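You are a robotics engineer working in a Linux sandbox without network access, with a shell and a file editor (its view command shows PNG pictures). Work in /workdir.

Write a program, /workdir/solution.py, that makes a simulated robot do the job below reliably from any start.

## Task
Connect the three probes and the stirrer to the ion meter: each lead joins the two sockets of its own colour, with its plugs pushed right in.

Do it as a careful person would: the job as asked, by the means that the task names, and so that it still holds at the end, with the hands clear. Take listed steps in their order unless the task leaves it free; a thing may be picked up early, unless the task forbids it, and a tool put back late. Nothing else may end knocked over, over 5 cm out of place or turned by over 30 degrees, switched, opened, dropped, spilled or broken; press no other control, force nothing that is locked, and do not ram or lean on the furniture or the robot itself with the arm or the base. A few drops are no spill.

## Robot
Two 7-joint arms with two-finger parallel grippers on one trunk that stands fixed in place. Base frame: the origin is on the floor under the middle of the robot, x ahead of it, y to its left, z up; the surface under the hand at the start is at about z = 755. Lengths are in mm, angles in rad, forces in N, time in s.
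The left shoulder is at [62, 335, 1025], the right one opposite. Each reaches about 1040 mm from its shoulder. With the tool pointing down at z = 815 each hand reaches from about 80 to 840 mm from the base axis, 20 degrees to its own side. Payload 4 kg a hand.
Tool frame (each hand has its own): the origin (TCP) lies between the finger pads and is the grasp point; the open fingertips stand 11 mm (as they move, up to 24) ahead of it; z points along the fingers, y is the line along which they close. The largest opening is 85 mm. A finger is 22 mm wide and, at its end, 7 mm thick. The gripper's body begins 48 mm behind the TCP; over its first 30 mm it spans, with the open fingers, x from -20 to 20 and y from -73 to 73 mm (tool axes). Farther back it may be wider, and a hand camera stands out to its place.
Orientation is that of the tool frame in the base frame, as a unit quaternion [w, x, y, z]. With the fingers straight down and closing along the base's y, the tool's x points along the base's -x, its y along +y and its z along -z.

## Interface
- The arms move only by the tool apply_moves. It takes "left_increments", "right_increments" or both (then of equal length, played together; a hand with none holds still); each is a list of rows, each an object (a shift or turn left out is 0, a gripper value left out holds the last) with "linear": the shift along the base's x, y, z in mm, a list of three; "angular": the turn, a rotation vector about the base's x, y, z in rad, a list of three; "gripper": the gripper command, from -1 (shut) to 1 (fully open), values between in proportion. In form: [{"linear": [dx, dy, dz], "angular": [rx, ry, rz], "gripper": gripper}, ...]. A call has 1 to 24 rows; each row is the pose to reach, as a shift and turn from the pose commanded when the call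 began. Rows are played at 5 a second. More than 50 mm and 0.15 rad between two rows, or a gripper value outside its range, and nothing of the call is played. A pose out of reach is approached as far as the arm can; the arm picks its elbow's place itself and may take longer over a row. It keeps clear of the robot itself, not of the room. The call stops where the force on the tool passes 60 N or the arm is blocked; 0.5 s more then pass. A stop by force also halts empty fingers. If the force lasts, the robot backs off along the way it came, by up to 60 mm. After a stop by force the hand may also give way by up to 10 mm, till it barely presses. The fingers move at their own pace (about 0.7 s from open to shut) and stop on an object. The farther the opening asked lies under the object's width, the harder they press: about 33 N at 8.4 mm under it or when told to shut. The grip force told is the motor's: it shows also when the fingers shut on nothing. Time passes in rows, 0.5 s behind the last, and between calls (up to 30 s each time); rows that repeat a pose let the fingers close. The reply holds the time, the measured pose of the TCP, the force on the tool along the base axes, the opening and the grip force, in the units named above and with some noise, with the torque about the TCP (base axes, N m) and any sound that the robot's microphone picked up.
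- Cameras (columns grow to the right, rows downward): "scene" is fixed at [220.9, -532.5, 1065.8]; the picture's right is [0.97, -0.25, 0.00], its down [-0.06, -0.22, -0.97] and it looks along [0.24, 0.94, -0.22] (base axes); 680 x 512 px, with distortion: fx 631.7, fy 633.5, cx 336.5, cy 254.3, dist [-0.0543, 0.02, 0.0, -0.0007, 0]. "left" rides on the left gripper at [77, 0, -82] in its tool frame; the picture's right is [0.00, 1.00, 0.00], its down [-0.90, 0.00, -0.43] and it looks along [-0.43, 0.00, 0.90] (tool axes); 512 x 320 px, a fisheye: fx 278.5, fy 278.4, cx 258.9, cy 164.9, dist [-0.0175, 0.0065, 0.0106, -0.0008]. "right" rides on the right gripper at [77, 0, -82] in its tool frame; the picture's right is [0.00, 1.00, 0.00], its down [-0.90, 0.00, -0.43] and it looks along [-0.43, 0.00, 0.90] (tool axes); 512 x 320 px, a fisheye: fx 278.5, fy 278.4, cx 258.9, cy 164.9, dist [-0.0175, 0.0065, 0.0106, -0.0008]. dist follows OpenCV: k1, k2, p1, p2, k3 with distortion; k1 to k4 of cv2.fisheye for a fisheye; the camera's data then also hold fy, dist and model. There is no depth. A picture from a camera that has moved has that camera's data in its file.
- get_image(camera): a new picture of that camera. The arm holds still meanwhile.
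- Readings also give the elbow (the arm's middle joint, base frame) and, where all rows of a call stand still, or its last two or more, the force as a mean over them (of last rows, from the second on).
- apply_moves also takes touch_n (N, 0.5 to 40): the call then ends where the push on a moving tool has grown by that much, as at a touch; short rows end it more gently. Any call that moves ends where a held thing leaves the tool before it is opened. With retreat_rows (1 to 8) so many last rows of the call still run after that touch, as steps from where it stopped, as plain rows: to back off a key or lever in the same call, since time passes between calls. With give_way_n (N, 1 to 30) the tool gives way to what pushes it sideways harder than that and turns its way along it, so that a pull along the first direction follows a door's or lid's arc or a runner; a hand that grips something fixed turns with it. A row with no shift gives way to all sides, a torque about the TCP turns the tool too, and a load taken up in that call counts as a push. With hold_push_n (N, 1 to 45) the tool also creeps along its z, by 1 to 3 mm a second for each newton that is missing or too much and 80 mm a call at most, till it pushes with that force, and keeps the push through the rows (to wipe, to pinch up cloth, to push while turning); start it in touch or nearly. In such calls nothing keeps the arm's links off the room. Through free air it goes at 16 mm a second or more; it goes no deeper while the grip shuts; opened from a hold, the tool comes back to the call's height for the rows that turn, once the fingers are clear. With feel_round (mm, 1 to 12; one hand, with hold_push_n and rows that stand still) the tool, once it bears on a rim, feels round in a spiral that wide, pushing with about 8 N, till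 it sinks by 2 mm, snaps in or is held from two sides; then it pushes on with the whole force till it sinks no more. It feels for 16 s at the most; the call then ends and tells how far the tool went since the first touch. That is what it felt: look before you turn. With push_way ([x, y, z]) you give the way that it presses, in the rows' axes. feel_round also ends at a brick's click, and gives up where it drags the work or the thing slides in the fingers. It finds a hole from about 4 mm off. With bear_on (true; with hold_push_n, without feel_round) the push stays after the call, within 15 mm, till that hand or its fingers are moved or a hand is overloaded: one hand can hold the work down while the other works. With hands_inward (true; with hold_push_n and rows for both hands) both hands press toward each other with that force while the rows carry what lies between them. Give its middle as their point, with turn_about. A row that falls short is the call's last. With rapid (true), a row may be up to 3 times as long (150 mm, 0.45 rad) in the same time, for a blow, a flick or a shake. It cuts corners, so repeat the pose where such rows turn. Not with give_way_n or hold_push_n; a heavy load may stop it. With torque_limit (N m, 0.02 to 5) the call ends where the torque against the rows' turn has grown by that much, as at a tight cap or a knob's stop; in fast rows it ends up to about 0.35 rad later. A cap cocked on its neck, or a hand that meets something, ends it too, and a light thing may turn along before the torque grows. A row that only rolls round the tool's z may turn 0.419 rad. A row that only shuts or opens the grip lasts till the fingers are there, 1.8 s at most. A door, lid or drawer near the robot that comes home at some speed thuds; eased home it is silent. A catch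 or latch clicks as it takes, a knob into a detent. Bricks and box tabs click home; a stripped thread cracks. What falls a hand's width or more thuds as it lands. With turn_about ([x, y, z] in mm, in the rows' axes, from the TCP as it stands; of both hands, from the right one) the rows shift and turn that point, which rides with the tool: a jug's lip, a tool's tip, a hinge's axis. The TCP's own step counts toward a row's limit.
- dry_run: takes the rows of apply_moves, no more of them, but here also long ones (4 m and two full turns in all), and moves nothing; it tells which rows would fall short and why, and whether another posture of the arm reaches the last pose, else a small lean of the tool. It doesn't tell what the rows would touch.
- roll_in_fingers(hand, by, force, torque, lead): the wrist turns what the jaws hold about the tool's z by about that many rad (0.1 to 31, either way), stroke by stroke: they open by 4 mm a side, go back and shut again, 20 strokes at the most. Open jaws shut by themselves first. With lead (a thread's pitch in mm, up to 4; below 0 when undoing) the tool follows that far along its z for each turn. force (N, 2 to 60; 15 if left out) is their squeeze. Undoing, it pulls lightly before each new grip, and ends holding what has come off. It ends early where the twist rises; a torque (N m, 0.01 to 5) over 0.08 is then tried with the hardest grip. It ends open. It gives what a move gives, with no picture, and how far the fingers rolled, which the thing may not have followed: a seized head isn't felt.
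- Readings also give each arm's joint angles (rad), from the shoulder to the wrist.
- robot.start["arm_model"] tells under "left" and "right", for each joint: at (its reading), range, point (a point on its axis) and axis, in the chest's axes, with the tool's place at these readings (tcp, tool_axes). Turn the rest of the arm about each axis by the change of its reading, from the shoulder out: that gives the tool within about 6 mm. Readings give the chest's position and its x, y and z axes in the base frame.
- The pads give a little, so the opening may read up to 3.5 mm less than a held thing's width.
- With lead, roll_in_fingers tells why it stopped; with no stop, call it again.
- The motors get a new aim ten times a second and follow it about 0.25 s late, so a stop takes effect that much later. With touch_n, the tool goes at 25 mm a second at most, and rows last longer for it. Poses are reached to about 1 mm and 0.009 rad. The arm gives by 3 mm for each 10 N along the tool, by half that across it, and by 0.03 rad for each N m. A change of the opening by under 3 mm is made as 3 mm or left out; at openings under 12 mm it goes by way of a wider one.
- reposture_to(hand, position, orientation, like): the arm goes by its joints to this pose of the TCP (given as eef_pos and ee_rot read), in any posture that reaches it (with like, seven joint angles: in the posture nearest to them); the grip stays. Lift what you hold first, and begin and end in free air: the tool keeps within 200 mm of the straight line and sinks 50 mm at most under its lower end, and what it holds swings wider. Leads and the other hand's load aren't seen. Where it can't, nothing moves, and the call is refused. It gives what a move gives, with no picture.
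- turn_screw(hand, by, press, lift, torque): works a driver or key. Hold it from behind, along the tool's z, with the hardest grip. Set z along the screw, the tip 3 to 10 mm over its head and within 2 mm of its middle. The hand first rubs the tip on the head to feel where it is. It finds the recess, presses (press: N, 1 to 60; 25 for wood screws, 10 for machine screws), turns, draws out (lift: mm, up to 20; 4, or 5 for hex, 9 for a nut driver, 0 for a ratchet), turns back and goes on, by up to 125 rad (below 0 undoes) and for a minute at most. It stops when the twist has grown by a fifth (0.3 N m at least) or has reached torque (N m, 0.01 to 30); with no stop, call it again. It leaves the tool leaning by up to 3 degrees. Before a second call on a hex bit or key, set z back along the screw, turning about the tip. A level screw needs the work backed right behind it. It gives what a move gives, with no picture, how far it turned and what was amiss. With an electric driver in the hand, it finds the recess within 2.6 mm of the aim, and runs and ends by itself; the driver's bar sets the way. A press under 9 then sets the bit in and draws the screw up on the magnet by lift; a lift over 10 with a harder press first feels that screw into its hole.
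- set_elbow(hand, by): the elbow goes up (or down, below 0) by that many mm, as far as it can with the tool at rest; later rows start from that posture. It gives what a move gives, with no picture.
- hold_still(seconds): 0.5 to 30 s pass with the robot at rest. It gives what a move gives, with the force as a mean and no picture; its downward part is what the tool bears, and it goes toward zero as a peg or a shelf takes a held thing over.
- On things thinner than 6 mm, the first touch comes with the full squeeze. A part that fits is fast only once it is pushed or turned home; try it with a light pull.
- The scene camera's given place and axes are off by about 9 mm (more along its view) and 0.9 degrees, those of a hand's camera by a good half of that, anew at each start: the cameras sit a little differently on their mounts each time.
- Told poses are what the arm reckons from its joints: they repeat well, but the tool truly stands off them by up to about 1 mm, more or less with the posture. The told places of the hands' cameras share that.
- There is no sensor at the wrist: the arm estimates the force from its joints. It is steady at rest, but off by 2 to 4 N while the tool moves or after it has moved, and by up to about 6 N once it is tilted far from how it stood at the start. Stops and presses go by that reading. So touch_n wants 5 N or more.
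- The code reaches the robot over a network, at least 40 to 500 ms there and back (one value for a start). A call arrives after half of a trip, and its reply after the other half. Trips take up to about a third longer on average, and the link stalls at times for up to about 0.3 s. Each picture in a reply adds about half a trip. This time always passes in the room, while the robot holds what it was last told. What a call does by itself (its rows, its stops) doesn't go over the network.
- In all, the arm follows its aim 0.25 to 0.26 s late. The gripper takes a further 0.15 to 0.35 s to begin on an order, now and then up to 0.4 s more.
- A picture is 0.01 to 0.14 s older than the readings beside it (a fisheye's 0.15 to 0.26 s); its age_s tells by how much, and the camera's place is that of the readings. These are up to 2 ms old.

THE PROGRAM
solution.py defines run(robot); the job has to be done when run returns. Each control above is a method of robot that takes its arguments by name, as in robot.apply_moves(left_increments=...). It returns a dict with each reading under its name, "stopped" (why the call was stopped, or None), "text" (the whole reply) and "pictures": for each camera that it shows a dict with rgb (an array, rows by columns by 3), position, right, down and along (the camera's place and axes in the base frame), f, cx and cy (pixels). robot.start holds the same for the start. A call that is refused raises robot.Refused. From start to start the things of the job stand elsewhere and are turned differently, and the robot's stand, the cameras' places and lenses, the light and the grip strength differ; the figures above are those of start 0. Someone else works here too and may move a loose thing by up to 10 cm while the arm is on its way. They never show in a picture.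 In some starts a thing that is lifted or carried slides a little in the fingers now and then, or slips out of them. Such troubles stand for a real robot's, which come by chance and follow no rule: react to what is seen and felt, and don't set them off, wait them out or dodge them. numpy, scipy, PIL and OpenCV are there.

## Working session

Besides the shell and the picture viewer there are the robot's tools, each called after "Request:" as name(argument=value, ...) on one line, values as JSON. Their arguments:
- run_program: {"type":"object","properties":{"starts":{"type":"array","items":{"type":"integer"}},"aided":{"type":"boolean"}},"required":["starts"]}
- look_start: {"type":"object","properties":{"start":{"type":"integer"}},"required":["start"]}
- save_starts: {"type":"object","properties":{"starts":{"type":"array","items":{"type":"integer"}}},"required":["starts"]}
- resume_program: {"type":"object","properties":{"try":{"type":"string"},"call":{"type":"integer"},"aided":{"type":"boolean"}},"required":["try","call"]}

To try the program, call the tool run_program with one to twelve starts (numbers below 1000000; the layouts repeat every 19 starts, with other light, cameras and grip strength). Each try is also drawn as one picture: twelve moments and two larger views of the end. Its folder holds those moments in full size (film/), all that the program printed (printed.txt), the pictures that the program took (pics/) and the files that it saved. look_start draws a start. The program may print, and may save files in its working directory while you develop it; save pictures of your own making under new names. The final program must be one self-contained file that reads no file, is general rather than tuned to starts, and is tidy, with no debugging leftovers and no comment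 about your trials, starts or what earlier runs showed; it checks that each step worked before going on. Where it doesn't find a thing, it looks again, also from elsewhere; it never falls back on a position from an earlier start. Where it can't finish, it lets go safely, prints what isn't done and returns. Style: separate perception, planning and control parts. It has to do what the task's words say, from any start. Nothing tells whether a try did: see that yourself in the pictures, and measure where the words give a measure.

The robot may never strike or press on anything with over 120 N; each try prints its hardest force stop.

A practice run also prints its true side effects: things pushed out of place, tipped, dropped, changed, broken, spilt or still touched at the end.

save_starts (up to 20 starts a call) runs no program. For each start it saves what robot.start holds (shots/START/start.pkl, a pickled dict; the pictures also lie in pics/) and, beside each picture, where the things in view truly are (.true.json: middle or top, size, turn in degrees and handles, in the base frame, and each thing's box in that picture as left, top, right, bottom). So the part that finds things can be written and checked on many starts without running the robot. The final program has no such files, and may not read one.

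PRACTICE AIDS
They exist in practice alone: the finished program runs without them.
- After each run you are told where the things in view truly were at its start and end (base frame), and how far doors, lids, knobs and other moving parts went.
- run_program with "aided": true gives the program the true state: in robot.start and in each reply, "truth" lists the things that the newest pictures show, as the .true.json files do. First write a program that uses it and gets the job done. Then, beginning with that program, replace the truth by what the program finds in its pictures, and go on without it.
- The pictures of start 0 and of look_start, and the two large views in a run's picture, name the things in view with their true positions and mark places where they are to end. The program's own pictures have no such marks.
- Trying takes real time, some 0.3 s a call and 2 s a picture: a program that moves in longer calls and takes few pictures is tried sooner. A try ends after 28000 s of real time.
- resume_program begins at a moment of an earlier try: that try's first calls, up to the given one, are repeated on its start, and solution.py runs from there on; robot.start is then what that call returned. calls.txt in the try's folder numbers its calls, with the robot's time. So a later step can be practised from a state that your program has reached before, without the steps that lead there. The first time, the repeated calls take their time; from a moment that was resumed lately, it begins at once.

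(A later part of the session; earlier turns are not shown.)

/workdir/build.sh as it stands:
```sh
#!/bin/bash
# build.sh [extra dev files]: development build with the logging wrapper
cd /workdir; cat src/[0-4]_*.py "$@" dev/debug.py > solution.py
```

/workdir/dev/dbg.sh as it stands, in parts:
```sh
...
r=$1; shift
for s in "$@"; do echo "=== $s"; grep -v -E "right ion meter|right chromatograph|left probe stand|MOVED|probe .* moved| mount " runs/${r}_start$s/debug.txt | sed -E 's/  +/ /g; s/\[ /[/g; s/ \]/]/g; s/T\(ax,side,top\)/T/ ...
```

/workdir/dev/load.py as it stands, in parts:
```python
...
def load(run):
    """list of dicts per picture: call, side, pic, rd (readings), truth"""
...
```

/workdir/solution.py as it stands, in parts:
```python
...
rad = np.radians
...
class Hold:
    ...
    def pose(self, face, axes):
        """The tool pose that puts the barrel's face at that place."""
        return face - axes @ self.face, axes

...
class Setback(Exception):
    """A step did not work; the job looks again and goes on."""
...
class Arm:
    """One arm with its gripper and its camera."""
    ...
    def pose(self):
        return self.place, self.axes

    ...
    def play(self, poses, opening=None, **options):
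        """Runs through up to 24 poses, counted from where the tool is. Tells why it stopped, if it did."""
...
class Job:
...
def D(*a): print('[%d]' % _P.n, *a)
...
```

```bash
cd /workdir && cat > dev/inject.py <<'EOF'

# ---- fault injection (development only)
import pickle as _pk
def _layout(robot):
    key = lambda st: np.array([t['centre'] for t in st['truth'] if t['name'] == 'yellow lead'][0])
    return min(_KEYS, key=lambda k: np.linalg.norm(np.array(_KEYS[k]) - key(robot.start)[:2]))
def _drop(arm):
    D('INJECT drop at', arm.place); arm.play([arm.pose] * 4, 30); arm.play([arm.pose] * 4, 0)
_init, _pick, _hop, _chk = Job.__init__, Job.pick, Arm.hop, Job.check_hold
_S = dict(picks=0, hops=0, done=False)
def _i(self, robot): _init(self, robot); _S['job'] = self; _S['plan'] = _PLANS.get(_layout(robot)); D('plan', _S['plan'])
def _due(kind):
    job, p = _S['job'], _S['plan']
    return p and not _S['done'] and p[0] == kind and len(job.room.meter.plugged) + len(job.room.stand.plugged) == p[1]
def _p(self, arm, grasp, onward):
    hold = _pick(self, arm, grasp, onward); _S['hops'] = 0; _S['checks'] = 0; _S['go'] = bool(onward)
    for kind, inst in (('meter', self.room.meter), ('stand', self.room.stand)):
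        if _due(kind) and onward:
            _S['done'] = True; x, y, a = _S['plan'][2]; inst.pose = inst.pose + (x, y, rad(a)); D('INJECT shift', kind, inst.pose[:2])
    return hold
def _h(self, pose, like):
    ok = _hop(self, pose, like)
    if self.holds_plug:
        _S['hops'] += 1
        if _due('hop') and _S['go'] and _S['hops'] == _S['plan'][2]: _S['done'] = True; _drop(self); raise Setback('the held thing left the tool')
    return ok
def _c(self, arm, view, colour, hold):
    _S['checks'] += 1
    if _due('check') and _S['checks'] == _S['plan'][2]: _S['done'] = True; _drop(arm)
    return _chk(self, arm, view, colour, hold)
Job.__init__, Job.pick, Arm.hop, Job.check_hold = _i, _p, _h, _c
EOF
cat > dev/mkplans.py <<'EOF'
import json,glob,sys,pickle,numpy as np
keys={}
for d in glob.glob('/workdir/runs/02[1-4]_*'):
    st=pickle.load(open(d+'/log.pkl','rb'))[0][2]
    keys[int(d.split('start')[1])%19]=[round(float(v)) for v in [t['centre'] for t in st['truth'] if t['name']=='yellow lead'][0][:2]]
assert len(keys)==19
open('/workdir/dev/plans.py','w').write(f'\n_KEYS = {keys}\n_PLANS = {sys.argv[1]}\n')
EOF
python3 dev/mkplans.py "{0:('check',1,2),1:('check',5,2),3:('check',4,2),4:('hop',6,3),6:('meter',0,(-60,60,10)),7:('meter',2,(80,-30,-10)),8:('stand',4,(70,60,15)),14:('stand',6,(50,-70,-10))}" && ./build.sh dev/plans.py dev/inject.py && python3 -c "import ast;ast.parse(open('/workdir/solution.py').read())"
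```

```text
(no output)
```

Request:
run_program(starts=[0,1,3,4,6,7,8,14], aided=true)

```text
start 0: the program ran to its end; ended at 1144 s after 611 calls; force stops 0; side effects: none; picture: runs/026_start0/film.png
truly, at the start (base frame, mm): yellow lead middle [411.0, 228.0, 758.0]; yellow lead plug middle [406.0, -14.0, 761.0], turned -1.0 degrees; yellow lead plug middle [421.0, 470.0, 761.0], turned -2.0 degrees; blue lead middle [462.0, 272.0, 758.0]; blue lead plug middle [455.0, 30.0, 761.0], turned -2.0 degrees; blue lead plug middle [473.0, 513.0, 761.0], turned -2.0 degrees; red lead middle [526.0, 190.0, 759.0]; red lead plug middle [527.0, -49.0, 761.0], turned 2.0 degrees; red lead plug middle [533.0, 428.0, 761.0], turned -9.0 degrees; green lead middle [506.0, 245.0, 758.0]; green lead plug middle [510.0, 6.0, 761.0], turned 10.0 degrees; green lead plug middle [520.0, 486.0, 761.0], turned -2.0 degrees; autosampler drawer middle [653.0, -152.0, 959.0], slid to 0.0 (shut 0.0, open 150.0); liquid chromatograph pump key middle [576.0, -120.0, 838.0], slid to -0.0 (shut 0.0, open 3.0); liquid chromatograph power switch middle [575.0, -60.0, 809.0], turned to 24.0 degrees (shut 0.0, open 24.0); liquid chromatograph prime key middle [576.0, -170.0, 838.0], slid to -0.0 (shut 0.0, open 3.0)
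truly, at the end (base frame, mm): yellow lead middle [579.0, 260.0, 845.0]; yellow lead plug middle [611.0, 141.0, 789.0], turned 72.0 degrees; yellow lead plug middle [646.0, 354.0, 933.0], turned 161.0 degrees; blue lead middle [574.0, 336.0, 864.0]; blue lead plug middle [631.0, 231.0, 789.0], turned 77.0 degrees; blue lead plug middle [635.0, 434.0, 933.0], turned -153.0 degrees; red lead middle [489.0, 212.0, 775.0]; red lead plug middle [601.0, 96.0, 789.0], turned 116.0 degrees; red lead plug middle [579.0, 346.0, 789.0], turned 97.0 degrees; green lead middle [585.0, 297.0, 846.0]; green lead plug middle [621.0, 186.0, 789.0], turned 74.0 degrees; green lead plug middle [641.0, 394.0, 933.0], turned -153.0 degrees; liquid chromatograph prime key middle [576.0, -170.0, 838.0], slid to -0.0 (shut 0.0, open 3.0); autosampler drawer middle [653.0, -152.0, 959.0], slid to 0.0 (shut 0.0, open 150.0); liquid chromatograph pump key middle [576.0, -120.0, 838.0], slid to -0.0 (shut 0.0, open 3.0); liquid chromatograph purge dial middle [554.0, -320.0, 825.0], turned to 0.0 degrees (shut 0.0, open 90.0)
truly, parts that move: autosampler drawer slides from 0 (shut) to 150 (open) mm: 0 at the start, 0 to 0 on the way, 0 at the end; liquid chromatograph pump key slides from 0 (shut) to 3 (open) mm: -0 at the start, -0 to -0 on the way, -0 at the end; liquid chromatograph power switch turns from 0 (shut) to 24 (open) degrees: 24 at the start, 24 to 24 on the way, 24 at the end; liquid chromatograph prime key slides from 0 (shut) to 3 (open) mm: -0 at the start, -0 to -0 on the way, -0 at the end; liquid chromatograph stop key slides from 0 (shut) to 3 (open) mm: -0 at the start, -0 to -0 on the way, -0 at the end; liquid chromatograph inject key slides from 0 (shut) to 3 (open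) mm: -0 at the start, -0 to -0 on the way, -0 at the end; column cabinet drawer slides from 0 (shut) to 360 (open) mm: 0 at the start, 0 to 0 on the way, 0 at the end; liquid chromatograph purge dial turns from 0 (shut) to 90 (open) degrees: 0 at the start, 0 to 0 on the way, 0 at the end

start 1: the program ran to its end; ended at 1110 s after 614 calls; force stops 0; side effects: none; picture: runs/026_start1/film.png
truly, at the start (base frame, mm): yellow lead middle [372.0, 78.0, 758.0]; yellow lead plug middle [371.0, -164.0, 761.0], turned -2.0 degrees; yellow lead plug middle [383.0, 320.0, 761.0], turned -1.0 degrees; blue lead middle [342.0, 213.0, 758.0]; blue lead plug middle [343.0, -29.0, 761.0], turned 0.0 degrees; blue lead plug middle [345.0, 454.0, 761.0], turned 0.0 degrees; red lead middle [403.0, 169.0, 758.0]; red lead plug middle [393.0, -73.0, 761.0], turned -4.0 degrees; red lead plug middle [413.0, 411.0, 761.0], turned -3.0 degrees; green lead middle [437.0, 209.0, 758.0]; green lead plug middle [424.0, -32.0, 761.0], turned -4.0 degrees; green lead plug middle [455.0, 450.0, 761.0], turned -3.0 degrees; liquid chromatograph power switch middle [475.0, -160.0, 809.0], turned to 24.0 degrees (shut 0.0, open 24.0); liquid chromatograph pump key middle [476.0, -220.0, 838.0], slid to -0.0 (shut 0.0, open 3.0); autosampler drawer middle [553.0, -252.0, 959.0], slid to 0.0 (shut 0.0, open 150.0); liquid chromatograph prime key middle [476.0, -270.0, 838.0], slid to -0.0 (shut 0.0, open 3.0)
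truly, at the end (base frame, mm): yellow lead middle [476.0, 146.0, 869.0]; yellow lead plug middle [524.0, 21.0, 789.0], turned -29.0 degrees; yellow lead plug middle [560.0, 258.0, 933.0], turned 49.0 degrees; blue lead middle [507.0, 199.0, 899.0]; blue lead plug middle [503.0, 110.0, 789.0], turned 92.0 degrees; blue lead plug middle [541.0, 335.0, 934.0], turned 148.0 degrees; red lead middle [420.0, 107.0, 775.0]; red lead plug middle [534.0, -24.0, 789.0], turned 23.0 degrees; red lead plug middle [494.0, 242.0, 789.0], turned -79.0 degrees; green lead middle [471.0, 172.0, 866.0]; green lead plug middle [513.0, 65.0, 789.0], turned 28.0 degrees; green lead plug middle [550.0, 296.0, 933.0], turned 147.0 degrees; liquid chromatograph stop key middle [476.0, -415.0, 1103.0], slid to -0.0 (shut 0.0, open 3.0); liquid chromatograph inject key middle [476.0, -415.0, 1139.0], slid to -0.0 (shut 0.0, open 3.0); autosampler drawer middle [553.0, -252.0, 959.0], slid to 0.0 (shut 0.0, open 150.0); liquid chromatograph pump key middle [476.0, -220.0, 838.0], slid to -0.0 (shut 0.0, open 3.0)
truly, parts that move: liquid chromatograph power switch turns from 0 (shut) to 24 (open) degrees: 24 at the start, 24 to 24 on the way, 24 at the end; liquid chromatograph pump key slides from 0 (shut) to 3 (open) mm: -0 at the start, -0 to -0 on the way, -0 at the end; autosampler drawer slides from 0 (shut) to 150 (open) mm: 0 at the start, 0 to 0 on the way, 0 at the end; liquid chromatograph prime key slides from 0 (shut) to 3 (open) mm: -0 at the start, -0 to -0 on the way, -0 at the end; liquid chromatograph stop key slides from 0 (shut) to 3 (open) mm: -0 at the start, -0 to -0 on the way, -0 at the end; liquid chromatograph inject key slides from 0 (shut) to 3 (open) mm: -0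 at the start, -0 to -0 on the way, -0 at the end; column cabinet drawer slides from 0 (shut) to 360 (open) mm: 0 at the start, 0 to 0 on the way, 0 at the end

start 3: the program ran to its end; ended at 1210 s after 585 calls; force stops 0; side effects: none; picture: runs/026_start3/film.png
truly, at the start (base frame, mm): yellow lead middle [355.0, 147.0, 758.0]; yellow lead plug middle [365.0, -94.0, 761.0], turned 2.0 degrees; yellow lead plug middle [348.0, 389.0, 761.0], turned 2.0 degrees; blue lead middle [377.0, 254.0, 758.0]; blue lead plug middle [378.0, 12.0, 761.0], turned 0.0 degrees; blue lead plug middle [380.0, 495.0, 761.0], turned 0.0 degrees; red lead middle [442.0, 233.0, 758.0]; red lead plug middle [452.0, -9.0, 761.0], turned 2.0 degrees; red lead plug middle [437.0, 474.0, 761.0], turned 2.0 degrees; green lead middle [485.0, 152.0, 758.0]; green lead plug middle [466.0, -89.0, 761.0], turned -5.0 degrees; green lead plug middle [508.0, 392.0, 761.0], turned -5.0 degrees; autosampler drawer middle [603.0, -202.0, 959.0], slid to 0.0 (shut 0.0, open 150.0); liquid chromatograph power switch middle [525.0, -110.0, 809.0], turned to 24.0 degrees (shut 0.0, open 24.0); liquid chromatograph pump key middle [526.0, -170.0, 838.0], slid to -0.0 (shut 0.0, open 3.0); liquid chromatograph prime key middle [526.0, -220.0, 838.0], slid to -0.0 (shut 0.0, open 3.0)
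truly, at the end (base frame, mm): yellow lead middle [562.0, 199.0, 841.0]; yellow lead plug middle [567.0, 83.0, 789.0], turned 59.0 degrees; yellow lead plug middle [634.0, 269.0, 933.0], turned 155.0 degrees; blue lead middle [560.0, 276.0, 854.0]; blue lead plug middle [602.0, 167.0, 789.0], turned 64.0 degrees; blue lead plug middle [635.0, 349.0, 933.0], turned 155.0 degrees; red lead middle [484.0, 213.0, 771.0]; red lead plug middle [549.0, 41.0, 789.0], turned 65.0 degrees; red lead plug middle [566.0, 270.0, 789.0], turned -89.0 degrees; green lead middle [567.0, 253.0, 829.0]; green lead plug middle [585.0, 126.0, 789.0], turned 59.0 degrees; green lead plug middle [634.0, 309.0, 933.0], turned -115.0 degrees; liquid chromatograph stop key middle [526.0, -365.0, 1103.0], slid to -0.0 (shut 0.0, open 3.0); liquid chromatograph inject key middle [526.0, -365.0, 1139.0], slid to -0.0 (shut 0.0, open 3.0); autosampler drawer middle [603.0, -202.0, 959.0], slid to 0.0 (shut 0.0, open 150.0); liquid chromatograph prime key middle [526.0, -220.0, 838.0], slid to -0.0 (shut 0.0, open 3.0)
truly, parts that move: autosampler drawer slides from 0 (shut) to 150 (open) mm: 0 at the start, 0 to 0 on the way, 0 at the end; liquid chromatograph power switch turns from 0 (shut) to 24 (open) degrees: 24 at the start, 24 to 24 on the way, 24 at the end; liquid chromatograph pump key slides from 0 (shut) to 3 (open) mm: -0 at the start, -0 to -0 on the way, -0 at the end; liquid chromatograph prime key slides from 0 (shut) to 3 (open) mm: -0 at the start, -0 to -0 on the way, -0 at the end; liquid chromatograph stop key slides from 0 (shut) to 3 (open) mm: -0 at the start, -0 to -0 on the way, -0 at the end; liquid chromatograph inject key slides from 0 (shut) to 3 (open) mm: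 -0 at the start, -0 to -0 on the way, -0 at the end

start 4: the program ran to its end; ended at 1511 s after 713 calls; force stops 0; side effects: none; picture: runs/026_start4/film.png
truly, at the start (base frame, mm): yellow lead middle [317.0, 211.0, 758.0]; yellow lead plug middle [314.0, -30.0, 761.0], turned -1.0 degrees; yellow lead plug middle [325.0, 453.0, 761.0], turned -4.0 degrees; blue lead middle [359.0, 144.0, 758.0]; blue lead plug middle [370.0, -96.0, 761.0], turned 5.0 degrees; blue lead plug middle [401.0, 378.0, 762.0], turned 69.0 degrees; red lead middle [401.0, 232.0, 758.0]; red lead plug middle [382.0, -7.0, 761.0], turned -1.0 degrees; red lead plug middle [419.0, 472.0, 761.0], turned -3.0 degrees; green lead middle [419.0, 159.0, 758.0]; green lead plug middle [433.0, -78.0, 761.0], turned -7.0 degrees; green lead plug middle [382.0, 394.0, 761.0], turned -12.0 degrees; autosampler drawer middle [553.0, -202.0, 959.0], slid to 0.0 (shut 0.0, open 150.0); liquid chromatograph power switch middle [475.0, -110.0, 809.0], turned to 24.0 degrees (shut 0.0, open 24.0); liquid chromatograph pump key middle [476.0, -170.0, 838.0], slid to -0.0 (shut 0.0, open 3.0); liquid chromatograph prime key middle [476.0, -220.0, 838.0], slid to -0.0 (shut 0.0, open 3.0)
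truly, at the end (base frame, mm): yellow lead middle [498.0, 217.0, 853.0]; yellow lead plug middle [496.0, 91.0, 789.0], turned -23.0 degrees; yellow lead plug middle [573.0, 320.0, 933.0], turned 152.0 degrees; blue lead middle [516.0, 289.0, 870.0]; blue lead plug middle [520.0, 180.0, 789.0], turned 70.0 degrees; blue lead plug middle [555.0, 398.0, 933.0], turned 110.0 degrees; red lead middle [405.0, 211.0, 775.0]; red lead plug middle [484.0, 47.0, 789.0], turned -16.0 degrees; red lead plug middle [507.0, 306.0, 789.0], turned -82.0 degrees; green lead middle [476.0, 253.0, 849.0]; green lead plug middle [508.0, 136.0, 789.0], turned 71.0 degrees; green lead plug middle [563.0, 359.0, 933.0], turned 153.0 degrees; liquid chromatograph stop key middle [476.0, -365.0, 1103.0], slid to -0.0 (shut 0.0, open 3.0); liquid chromatograph inject key middle [476.0, -365.0, 1139.0], slid to -0.0 (shut 0.0, open 3.0); autosampler drawer middle [553.0, -202.0, 959.0], slid to 0.0 (shut 0.0, open 150.0); liquid chromatograph prime key middle [476.0, -220.0, 838.0], slid to -0.0 (shut 0.0, open 3.0)
truly, parts that move: autosampler drawer slides from 0 (shut) to 150 (open) mm: 0 at the start, 0 to 0 on the way, 0 at the end; liquid chromatograph power switch turns from 0 (shut) to 24 (open) degrees: 24 at the start, 24 to 24 on the way, 24 at the end; liquid chromatograph pump key slides from 0 (shut) to 3 (open) mm: -0 at the start, -0 to -0 on the way, -0 at the end; liquid chromatograph prime key slides from 0 (shut) to 3 (open) mm: -0 at the start, -0 to -0 on the way, -0 at the end; liquid chromatograph stop key slides from 0 (shut) to 3 (open) mm: -0 at the start, -0 to -0 on the way, -0 at the end; column cabinet drawer slides from 0 (shut) to 360 (open) mm: 0 at the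 start, 0 to 0 on the way, 0 at the end; liquid chromatograph inject key slides from 0 (shut) to 3 (open) mm: -0 at the start, -0 to -0 on the way, -0 at the end

start 6: the program ran to its end; ended at 887 s after 520 calls; force stops 0; side effects: none; picture: runs/026_start6/film.png
truly, at the start (base frame, mm): yellow lead middle [418.0, 203.0, 758.0]; yellow lead plug middle [414.0, -39.0, 761.0], turned -1.0 degrees; yellow lead plug middle [426.0, 444.0, 761.0], turned -1.0 degrees; blue lead middle [445.0, 295.0, 758.0]; blue lead plug middle [457.0, 54.0, 761.0], turned 3.0 degrees; blue lead plug middle [437.0, 537.0, 761.0], turned 3.0 degrees; red lead middle [497.0, 262.0, 758.0]; red lead plug middle [507.0, 21.0, 761.0], turned 2.0 degrees; red lead plug middle [490.0, 504.0, 761.0], turned 2.0 degrees; green lead middle [554.0, 278.0, 758.0]; green lead plug middle [542.0, 37.0, 761.0], turned -3.0 degrees; green lead plug middle [569.0, 520.0, 761.0], turned -3.0 degrees; autosampler drawer middle [653.0, -152.0, 959.0], slid to 0.0 (shut 0.0, open 150.0); liquid chromatograph pump key middle [576.0, -120.0, 838.0], slid to -0.0 (shut 0.0, open 3.0); liquid chromatograph power switch middle [575.0, -60.0, 809.0], turned to 24.0 degrees (shut 0.0, open 24.0); liquid chromatograph stop key middle [576.0, -315.0, 1103.0], slid to -0.0 (shut 0.0, open 3.0)
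truly, at the end (base frame, mm): yellow lead middle [569.0, 233.0, 852.0]; yellow lead plug middle [599.0, 123.0, 789.0], turned 15.0 degrees; yellow lead plug middle [645.0, 321.0, 933.0], turned 156.0 degrees; blue lead middle [577.0, 315.0, 854.0]; blue lead plug middle [616.0, 213.0, 789.0], turned 76.0 degrees; blue lead plug middle [643.0, 401.0, 933.0], turned 157.0 degrees; red lead middle [475.0, 216.0, 768.0]; red lead plug middle [590.0, 78.0, 789.0], turned 70.0 degrees; red lead plug middle [578.0, 320.0, 789.0], turned -87.0 degrees; green lead middle [580.0, 295.0, 834.0]; green lead plug middle [607.0, 168.0, 789.0], turned 11.0 degrees; green lead plug middle [644.0, 361.0, 934.0], turned 157.0 degrees; liquid chromatograph stop key middle [576.0, -315.0, 1103.0], slid to -0.0 (shut 0.0, open 3.0); liquid chromatograph inject key middle [576.0, -315.0, 1139.0], slid to -0.0 (shut 0.0, open 3.0); liquid chromatograph prime key middle [576.0, -170.0, 838.0], slid to -0.0 (shut 0.0, open 3.0); autosampler drawer middle [653.0, -152.0, 959.0], slid to 0.0 (shut 0.0, open 150.0)
truly, parts that move: autosampler drawer slides from 0 (shut) to 150 (open) mm: 0 at the start, 0 to 0 on the way, 0 at the end; liquid chromatograph pump key slides from 0 (shut) to 3 (open) mm: -0 at the start, -0 to -0 on the way, -0 at the end; liquid chromatograph power switch turns from 0 (shut) to 24 (open) degrees: 24 at the start, 24 to 24 on the way, 24 at the end; liquid chromatograph stop key slides from 0 (shut) to 3 (open) mm: -0 at the start, -0 to -0 on the way, -0 at the end; liquid chromatograph prime key slides from 0 (shut) to 3 (open) mm: -0 at the start, -0 to -0 on the way, -0 at the end; liquid chromatograph inject key slides from 0 (shut) to 3 (open) mm: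 -0 at the start, -0 to -0 on the way, -0 at the end

start 7: the program ran to its end; ended at 917 s after 544 calls; force stops 0; side effects: none; picture: runs/026_start7/film.png
truly, at the start (base frame, mm): yellow lead middle [385.0, 146.0, 760.0]; yellow lead plug middle [394.0, -96.0, 761.0], turned -178.0 degrees; yellow lead plug middle [362.0, 387.0, 761.0], turned 13.0 degrees; blue lead middle [378.0, 198.0, 758.0]; blue lead plug middle [358.0, -32.0, 761.0], turned 15.0 degrees; blue lead plug middle [396.0, 434.0, 761.0], turned 8.0 degrees; red lead middle [429.0, 231.0, 758.0]; red lead plug middle [433.0, -11.0, 761.0], turned 1.0 degrees; red lead plug middle [429.0, 473.0, 761.0], turned 1.0 degrees; green lead middle [496.0, 260.0, 758.0]; green lead plug middle [509.0, 19.0, 761.0], turned 3.0 degrees; green lead plug middle [488.0, 502.0, 761.0], turned 3.0 degrees; liquid chromatograph power switch middle [525.0, -110.0, 809.0], turned to 24.0 degrees (shut 0.0, open 24.0); liquid chromatograph pump key middle [526.0, -170.0, 838.0], slid to -0.0 (shut 0.0, open 3.0); autosampler drawer middle [603.0, -202.0, 959.0], slid to 0.0 (shut 0.0, open 150.0); liquid chromatograph prime key middle [526.0, -220.0, 838.0], slid to -0.0 (shut 0.0, open 3.0)
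truly, at the end (base frame, mm): yellow lead middle [570.0, 190.0, 845.0]; yellow lead plug middle [586.0, 71.0, 789.0], turned -86.0 degrees; yellow lead plug middle [631.0, 294.0, 933.0], turned 160.0 degrees; blue lead middle [546.0, 267.0, 863.0]; blue lead plug middle [581.0, 162.0, 789.0], turned -41.0 degrees; blue lead plug middle [623.0, 373.0, 933.0], turned 160.0 degrees; red lead middle [476.0, 121.0, 774.0]; red lead plug middle [589.0, 25.0, 789.0], turned 87.0 degrees; red lead plug middle [564.0, 287.0, 789.0], turned -85.0 degrees; green lead middle [552.0, 239.0, 846.0]; green lead plug middle [583.0, 117.0, 789.0], turned -23.0 degrees; green lead plug middle [627.0, 334.0, 933.0], turned 160.0 degrees; autosampler drawer middle [603.0, -202.0, 959.0], slid to 0.0 (shut 0.0, open 150.0); liquid chromatograph prime key middle [526.0, -220.0, 838.0], slid to -0.0 (shut 0.0, open 3.0); liquid chromatograph pump key middle [526.0, -170.0, 838.0], slid to -0.0 (shut 0.0, open 3.0); liquid chromatograph power switch middle [525.0, -110.0, 809.0], turned to 24.0 degrees (shut 0.0, open 24.0)
truly, parts that move: liquid chromatograph power switch turns from 0 (shut) to 24 (open) degrees: 24 at the start, 24 to 24 on the way, 24 at the end; liquid chromatograph pump key slides from 0 (shut) to 3 (open) mm: -0 at the start, -0 to -0 on the way, -0 at the end; autosampler drawer slides from 0 (shut) to 150 (open) mm: 0 at the start, 0 to 0 on the way, 0 at the end; liquid chromatograph prime key slides from 0 (shut) to 3 (open) mm: -0 at the start, -0 to -0 on the way, -0 at the end; liquid chromatograph stop key slides from 0 (shut) to 3 (open) mm: -0 at the start, -0 to -0 on the way, -0 at the end; liquid chromatograph inject key slides from 0 (shut) to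 3 (open) mm: -0 at the start, -0 to -0 on the way, -0 at the end; column cabinet drawer slides from 0 (shut) to 360 (open) mm: 0 at the start, 0 to 0 on the way, 0 at the end

start 8: the program ran to its end; ended at 1182 s after 730 calls; force stops 0; side effects: none; picture: runs/026_start8/film.png
truly, at the start (base frame, mm): yellow lead middle [337.0, 219.0, 758.0]; yellow lead plug middle [347.0, -21.0, 761.0], turned 7.0 degrees; yellow lead plug middle [333.0, 457.0, 761.0], turned 4.0 degrees; blue lead middle [359.0, 305.0, 758.0]; blue lead plug middle [374.0, 67.0, 761.0], turned 8.0 degrees; blue lead plug middle [341.0, 543.0, 761.0], turned 3.0 degrees; red lead middle [409.0, 220.0, 758.0]; red lead plug middle [410.0, -22.0, 761.0], turned 1.0 degrees; red lead plug middle [401.0, 460.0, 761.0], turned 97.0 degrees; green lead middle [430.0, 290.0, 758.0]; green lead plug middle [449.0, 50.0, 761.0], turned 4.0 degrees; green lead plug middle [411.0, 527.0, 761.0], turned 1.0 degrees; autosampler drawer middle [553.0, -152.0, 959.0], slid to 0.0 (shut 0.0, open 150.0); liquid chromatograph pump key middle [476.0, -120.0, 838.0], slid to -0.0 (shut 0.0, open 3.0); liquid chromatograph power switch middle [475.0, -60.0, 809.0], turned to 24.0 degrees (shut 0.0, open 24.0); liquid chromatograph prime key middle [476.0, -170.0, 838.0], slid to -0.0 (shut 0.0, open 3.0)
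truly, at the end (base frame, mm): yellow lead middle [500.0, 251.0, 863.0]; yellow lead plug middle [494.0, 131.0, 789.0], turned -32.0 degrees; yellow lead plug middle [597.0, 351.0, 933.0], turned 155.0 degrees; blue lead middle [510.0, 335.0, 865.0]; blue lead plug middle [497.0, 223.0, 789.0], turned 25.0 degrees; blue lead plug middle [610.0, 430.0, 933.0], turned 156.0 degrees; red lead middle [415.0, 248.0, 769.0]; red lead plug middle [492.0, 85.0, 789.0], turned 45.0 degrees; red lead plug middle [530.0, 363.0, 789.0], turned -100.0 degrees; green lead middle [505.0, 294.0, 856.0]; green lead plug middle [496.0, 177.0, 789.0], turned 80.0 degrees; green lead plug middle [604.0, 391.0, 933.0], turned 155.0 degrees; autosampler drawer middle [553.0, -152.0, 959.0], slid to 0.0 (shut 0.0, open 150.0); liquid chromatograph prime key middle [476.0, -170.0, 838.0], slid to -0.0 (shut 0.0, open 3.0); liquid chromatograph pump key middle [476.0, -120.0, 838.0], slid to -0.0 (shut 0.0, open 3.0); liquid chromatograph purge dial middle [454.0, -320.0, 825.0], turned to 0.0 degrees (shut 0.0, open 90.0)
truly, parts that move: autosampler drawer slides from 0 (shut) to 150 (open) mm: 0 at the start, 0 to 0 on the way, 0 at the end; liquid chromatograph pump key slides from 0 (shut) to 3 (open) mm: -0 at the start, -0 to -0 on the way, -0 at the end; liquid chromatograph power switch turns from 0 (shut) to 24 (open) degrees: 24 at the start, 24 to 24 on the way, 24 at the end; liquid chromatograph prime key slides from 0 (shut) to 3 (open) mm: -0 at the start, -0 to -0 on the way, -0 at the end; liquid chromatograph stop key slides from 0 (shut) to 3 (open) mm: -0 at the start, -0 to -0 on the way, -0 at the end; liquid chromatograph inject key slides from 0 (shut) to 3 (open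) mm: -0 at the start, -0 to -0 on the way, -0 at the end; column cabinet drawer slides from 0 (shut) to 360 (open) mm: 0 at the start, 0 to 0 on the way, 0 at the end; liquid chromatograph purge dial turns from 0 (shut) to 90 (open) degrees: 0 at the start, 0 to 0 on the way, 0 at the end

start 14: the program ran to its end; ended at 1433 s after 769 calls; force stops 0; side effects: none; picture: runs/026_start14/film.png
truly, at the start (base frame, mm): yellow lead middle [437.0, 85.0, 758.0]; yellow lead plug middle [438.0, -155.0, 761.0], turned 2.0 degrees; yellow lead plug middle [488.0, 317.0, 761.0], turned 70.0 degrees; blue lead middle [491.0, 70.0, 757.0]; blue lead plug middle [539.0, -166.0, 761.0], turned 16.0 degrees; blue lead plug middle [448.0, 307.0, 761.0], turned 3.0 degrees; red lead middle [506.0, 151.0, 758.0]; red lead plug middle [498.0, -89.0, 761.0], turned 7.0 degrees; red lead plug middle [519.0, 393.0, 761.0], turned -1.0 degrees; green lead middle [545.0, 154.0, 758.0]; green lead plug middle [537.0, -88.0, 761.0], turned -2.0 degrees; green lead plug middle [556.0, 395.0, 761.0], turned -2.0 degrees; autosampler drawer middle [653.0, -252.0, 959.0], slid to 0.0 (shut 0.0, open 150.0); liquid chromatograph pump key middle [576.0, -220.0, 838.0], slid to -0.0 (shut 0.0, open 3.0); liquid chromatograph power switch middle [575.0, -160.0, 809.0], turned to 24.0 degrees (shut 0.0, open 24.0); liquid chromatograph stop key middle [576.0, -415.0, 1103.0], slid to -0.0 (shut 0.0, open 3.0)
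truly, at the end (base frame, mm): yellow lead middle [589.0, 143.0, 843.0]; yellow lead plug middle [584.0, 41.0, 789.0], turned -14.0 degrees; yellow lead plug middle [697.0, 203.0, 934.0], turned 159.0 degrees; blue lead middle [603.0, 214.0, 847.0]; blue lead plug middle [597.0, 132.0, 789.0], turned 127.0 degrees; blue lead plug middle [694.0, 283.0, 933.0], turned -107.0 degrees; red lead middle [489.0, 103.0, 771.0]; red lead plug middle [578.0, -5.0, 789.0], turned 79.0 degrees; red lead plug middle [630.0, 200.0, 789.0], turned 94.0 degrees; green lead middle [595.0, 185.0, 842.0]; green lead plug middle [591.0, 87.0, 789.0], turned 84.0 degrees; green lead plug middle [695.0, 243.0, 933.0], turned 163.0 degrees; liquid chromatograph stop key middle [576.0, -415.0, 1103.0], slid to -0.0 (shut 0.0, open 3.0); liquid chromatograph inject key middle [576.0, -415.0, 1139.0], slid to -0.0 (shut 0.0, open 3.0); liquid chromatograph pump key middle [576.0, -220.0, 838.0], slid to -0.0 (shut 0.0, open 3.0); autosampler drawer middle [653.0, -252.0, 959.0], slid to 0.0 (shut 0.0, open 150.0)
truly, parts that move: autosampler drawer slides from 0 (shut) to 150 (open) mm: 0 at the start, 0 to 0 on the way, 0 at the end; liquid chromatograph pump key slides from 0 (shut) to 3 (open) mm: -0 at the start, -0 to -0 on the way, -0 at the end; liquid chromatograph power switch turns from 0 (shut) to 24 (open) degrees: 24 at the start, 24 to 24 on the way, 24 at the end; liquid chromatograph stop key slides from 0 (shut) to 3 (open) mm: -0 at the start, -0 to -0 on the way, -0 at the end; liquid chromatograph prime key slides from 0 (shut) to 3 (open) mm: -0 at the start, -0 to -0 on the way, -0 at the end; liquid chromatograph inject key slides from 0 (shut) to 3 (open) mm: -0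 at the start, -0 to -0 on the way, -0 at the end; column cabinet drawer slides from 0 (shut) to 360 (open) mm: 0 at the start, 0 to 0 on the way, 0 at the end
```

```bash
cd /workdir; for s in 4 6 7 8 14; do echo "== $s"; sed -n '/INJECT/,$p' runs/026_start$s/debug.txt | grep -v -E "brace \[|SNAP 1 0|DONE|height -?[01]\.|held: back 2[5-8]|REFUSED|risky way|feel 0 0 .*[3-9]\.[0-9]@[0-9]+ tip" | sed -E 's/  +/ /g; s/\[ /[/g; s/ \]/]/g; s/ T[ (].*//; s/tilt\/skew \[25\. 0\.\] 0.0 cost 0.0//; s/; the commanded pose.*//' | cut -c1-130 | head -32; done
```

```text
== 4
[421] INJECT drop at [445.8 391.5 959.5]
# 422 heard: thud
the held thing left the tool
[441] pick left green [454.1 454.] 79 tilt/skew [25. -44.] 0.0 cost 4.6
[447] height -4.2 opening 12.2 grip 42.1
[448] lay down at [409. 442.3 781.7] 84
[465] pick left green [416. 455.] 90 
[506] blue left [479.5 405.9] 118 cost inf +0.0
[509] blue left [478.8 407.1] 120 cost inf +0.0
[513] blue left [479.8 406.1] 126 cost inf +0.0
[518] fetch right blue end [423. 237.] len 153+150 pinch [395. 186.] -15 cost 19.7 to [419. 139.6 869.7]
[536] aside -11.3 height 3.5 opening 0.0
[538] drawn to [418.5 139.9 870.4] F [0.5 0.6 1.4] opening 0.0
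# 539 stopped in row 10 (right hand): the force on the tool changed by as much as was asked
[551] blue left [481.9 423.5] 98 cost inf +2.4
[554] blue left [410.7 179.9] -160 cost 9.0 +2.4
the blue plug is no longer where it was
[567] blue left [481.7 425.3] 98 cost inf +10.4
there is no room to draw on the blue cord
[583] right ion meter [515. 110.] -15 0.93
[589] left probe stand [512. 347.] 15 0.9
there is no room to draw on the blue cord
there is no room to draw on the blue cord
[637] fetch left blue end [375. 168.] len 126+150 pinch [398.4 176.6] 20 cost 34.5 to [469.7 249.1 871.4]
[650] drawn to [469.4 246. 870.] F [-0.8 -5.5 -5.6] opening 2.7
# 651 stopped in row 10 (left hand): the force on the tool changed by as much as was asked
[669] pick left blue [468.6 501.2] 111 tilt/skew [25. -10.] 2.5 cost 1.3
== 6
[93] INJECT shift meter [555. 202.7]
[101] MOVED ion meter [555. 202.7] [615. 142.7] -9
[101] sight moved [60.1 -60.5] -10.0
[123] feel 0 0 4.8@2 7.1@7 11.2@10 tip [0.4 1.7] F [-3.1 -3.]
[141] pick right blue [455.8 53.4] -86 
[194] pick right red [507. 20.7] -87 
[253] pick right yellow [412.6 -39.] -94 
[266] sight moved [-2.9 0.5] 1.0
[312] pick right red [489.1 500.2] 93 tilt/skew [50. -10.] 0.0 cost 3.7
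[379] pick left yellow [426.5 461.] 73 tilt/skew [0. 0.] 0.0 cost 6.0 HIGH
[386] lay down at [456. 431.9 783.7] 73
[402] pick left yellow [456.5 434.1] 66 
[442] pick left green [572.1 511.4] 51 tilt/skew [12. 0.] 0.0 cost 1.4
[483] pick left blue [440.4 535.6] 83 
== 7
[195] INJECT shift meter [677. 62.6]
the ion meter is not where it was
the ion meter is not where it was
the ion meter is not where it was
[208] lay down at [354.1 -23.5 781.7] -106
the blue plug is to be taken anew
[219] MOVED ion meter [677. 62.6] [599. 95.6] 9
[222] pick right yellow [393.4 -90.1] -101 
[235] sight moved [-1.6 -2.8] 1.2
[276] pick right blue [350.1 -35.2] -106 
[344] pick right red [427.2 410.8] 86 
[360] sight moved [-0.7 -2.7] 0.4
[384] JAM 1 0 5.4@16 5.7@22 6.0@25 6.0@27 tip [-0.6 0.5] F [-1.8 -4.3]
[391] SNAP 6 0 6.1@7 5.9@7 5.9@11 6.7@16 8.0@16 9.6@20 9.8@25 tip [-0.6 1.] F [-2.3 -4.5]
[418] pick left yellow [354.5 398.5] 86 
[458] pick left green [488.6 489.2] 72 
[506] pick left blue [400.7 443.2] 70 
== 8
[366] INJECT shift stand [618.5 458.7]
the probe stand is not where it was
the probe stand is not where it was
the probe stand is not where it was
[381] lay down at [402.8 368. 781.7] 74
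the red plug is to be taken anew
[408] pick right red [425.5 397.7] 39 
the probe stand is not where it was
the probe stand is not where it was
the probe stand is not where it was
[431] lay down at [414.9 327.1 781.7] 38
the red plug is to be taken anew
[458] pick right red [430.7 339.1] -1 
the probe stand is not where it was
the probe stand is not where it was
the probe stand is not where it was
[480] lay down at [418.4 245.3 781.7] 3
the red plug is to be taken anew
[496] MOVED probe stand [618.5 458.7] [552.5 404.7] -15
[496] right ion meter [503. 152.] -3 0.9
[502] left probe stand [551. 398.] -9 0.97
[514] pick right red [435. 243.1] -43 tilt/skew [25. 10.] 0.0 cost 1.0
[532] sight moved [-2.9 3.3] -0.9
[579] pick left yellow [328.4 457.8] 69 tilt/skew [0. 0.] 0.0 cost 6.0 HIGH
[585] lay down at [387.8 413.6 783.7] 69
[606] pick left yellow [386.8 415.3] 60 
[649] pick left green [407.6 502.] 66 
[688] pick left blue [343.3 537.1] 78 
== 14
[478] INJECT shift stand [696.1 188.4]
the green socket of the probe stand is not where it was
the green socket of the probe stand is not where it was
the green socket of the probe stand is not where it was
[496] lay down at [550.6 386.7 781.7] 91
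# 498 heard: pop
the green plug is to be taken anew
[513] MOVED probe stand [696.1 188.4] [642.1 239.4] 12
[544] inspect [('probe stand', 'red', 0.69), ('probe stand', 'yellow', 0.0), ('ion meter', 'red', 1.0), ('ion meter', 'green', 1.0
the yellow plug has come out of the probe stand
[563] fetch left yellow end [636. 180.] len 297+150 pinch [487.8 83.6] 300 cost 14.0 to [499.4 31.3 871.4]
[579] drawn to [499.5 31.2 871.2] F [-2.1 1.3 0.7] opening 1.5
# 580 stopped in row 10 (left hand): the force on the tool changed by as much as was asked
[588] yellow left [604. 280.6] 158 cost 8.1 +10.4
[597] pick left yellow [603.8 280.7] 155 tilt/skew [0. 32.] 0.0 cost 9.4 HIGH
[606] lay down at [513.7 265.7 783.7] 158
[626] pick left yellow [520. 264.5] 93 
[645] aim True moved [-0.2 -1.8 0.]
[650] feel 0 0 0.5@6 1.7@9 1.7@14 tip [0.1 1.6] F [0.3 6.1]
[654] JAM 1 0 1.7@18 1.8@22 3.1@24 3.0@26 tip [0. 0.2] F [0.7 9.6]
[662] JAM 6 0 3.1@8 3.0@7 3.0@11 3.2@14 3.9@18 4.0@22 4.8@24 4.9@25 tip [-0. -0.2] F [2.3 -0.9]
[670] JAM -3 0 4.9@8 4.6@7 4.5@10 4.3@13 4.4@18 4.5@23 4.5@27 4.5@27 tip [-2. 0.2] F [0.5 -17.5]
[674] SNAP 12 0 4.6@9 6.3@4 8.2@10 8.5@16 tip [-4.3 3.7] F [-2. 2.3]
[690] pick left green [586. 414.] 159 
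[711] aim True moved [-1.9 -2.4 0.]
[733] pick left blue [465.7 318.3] 118 
```

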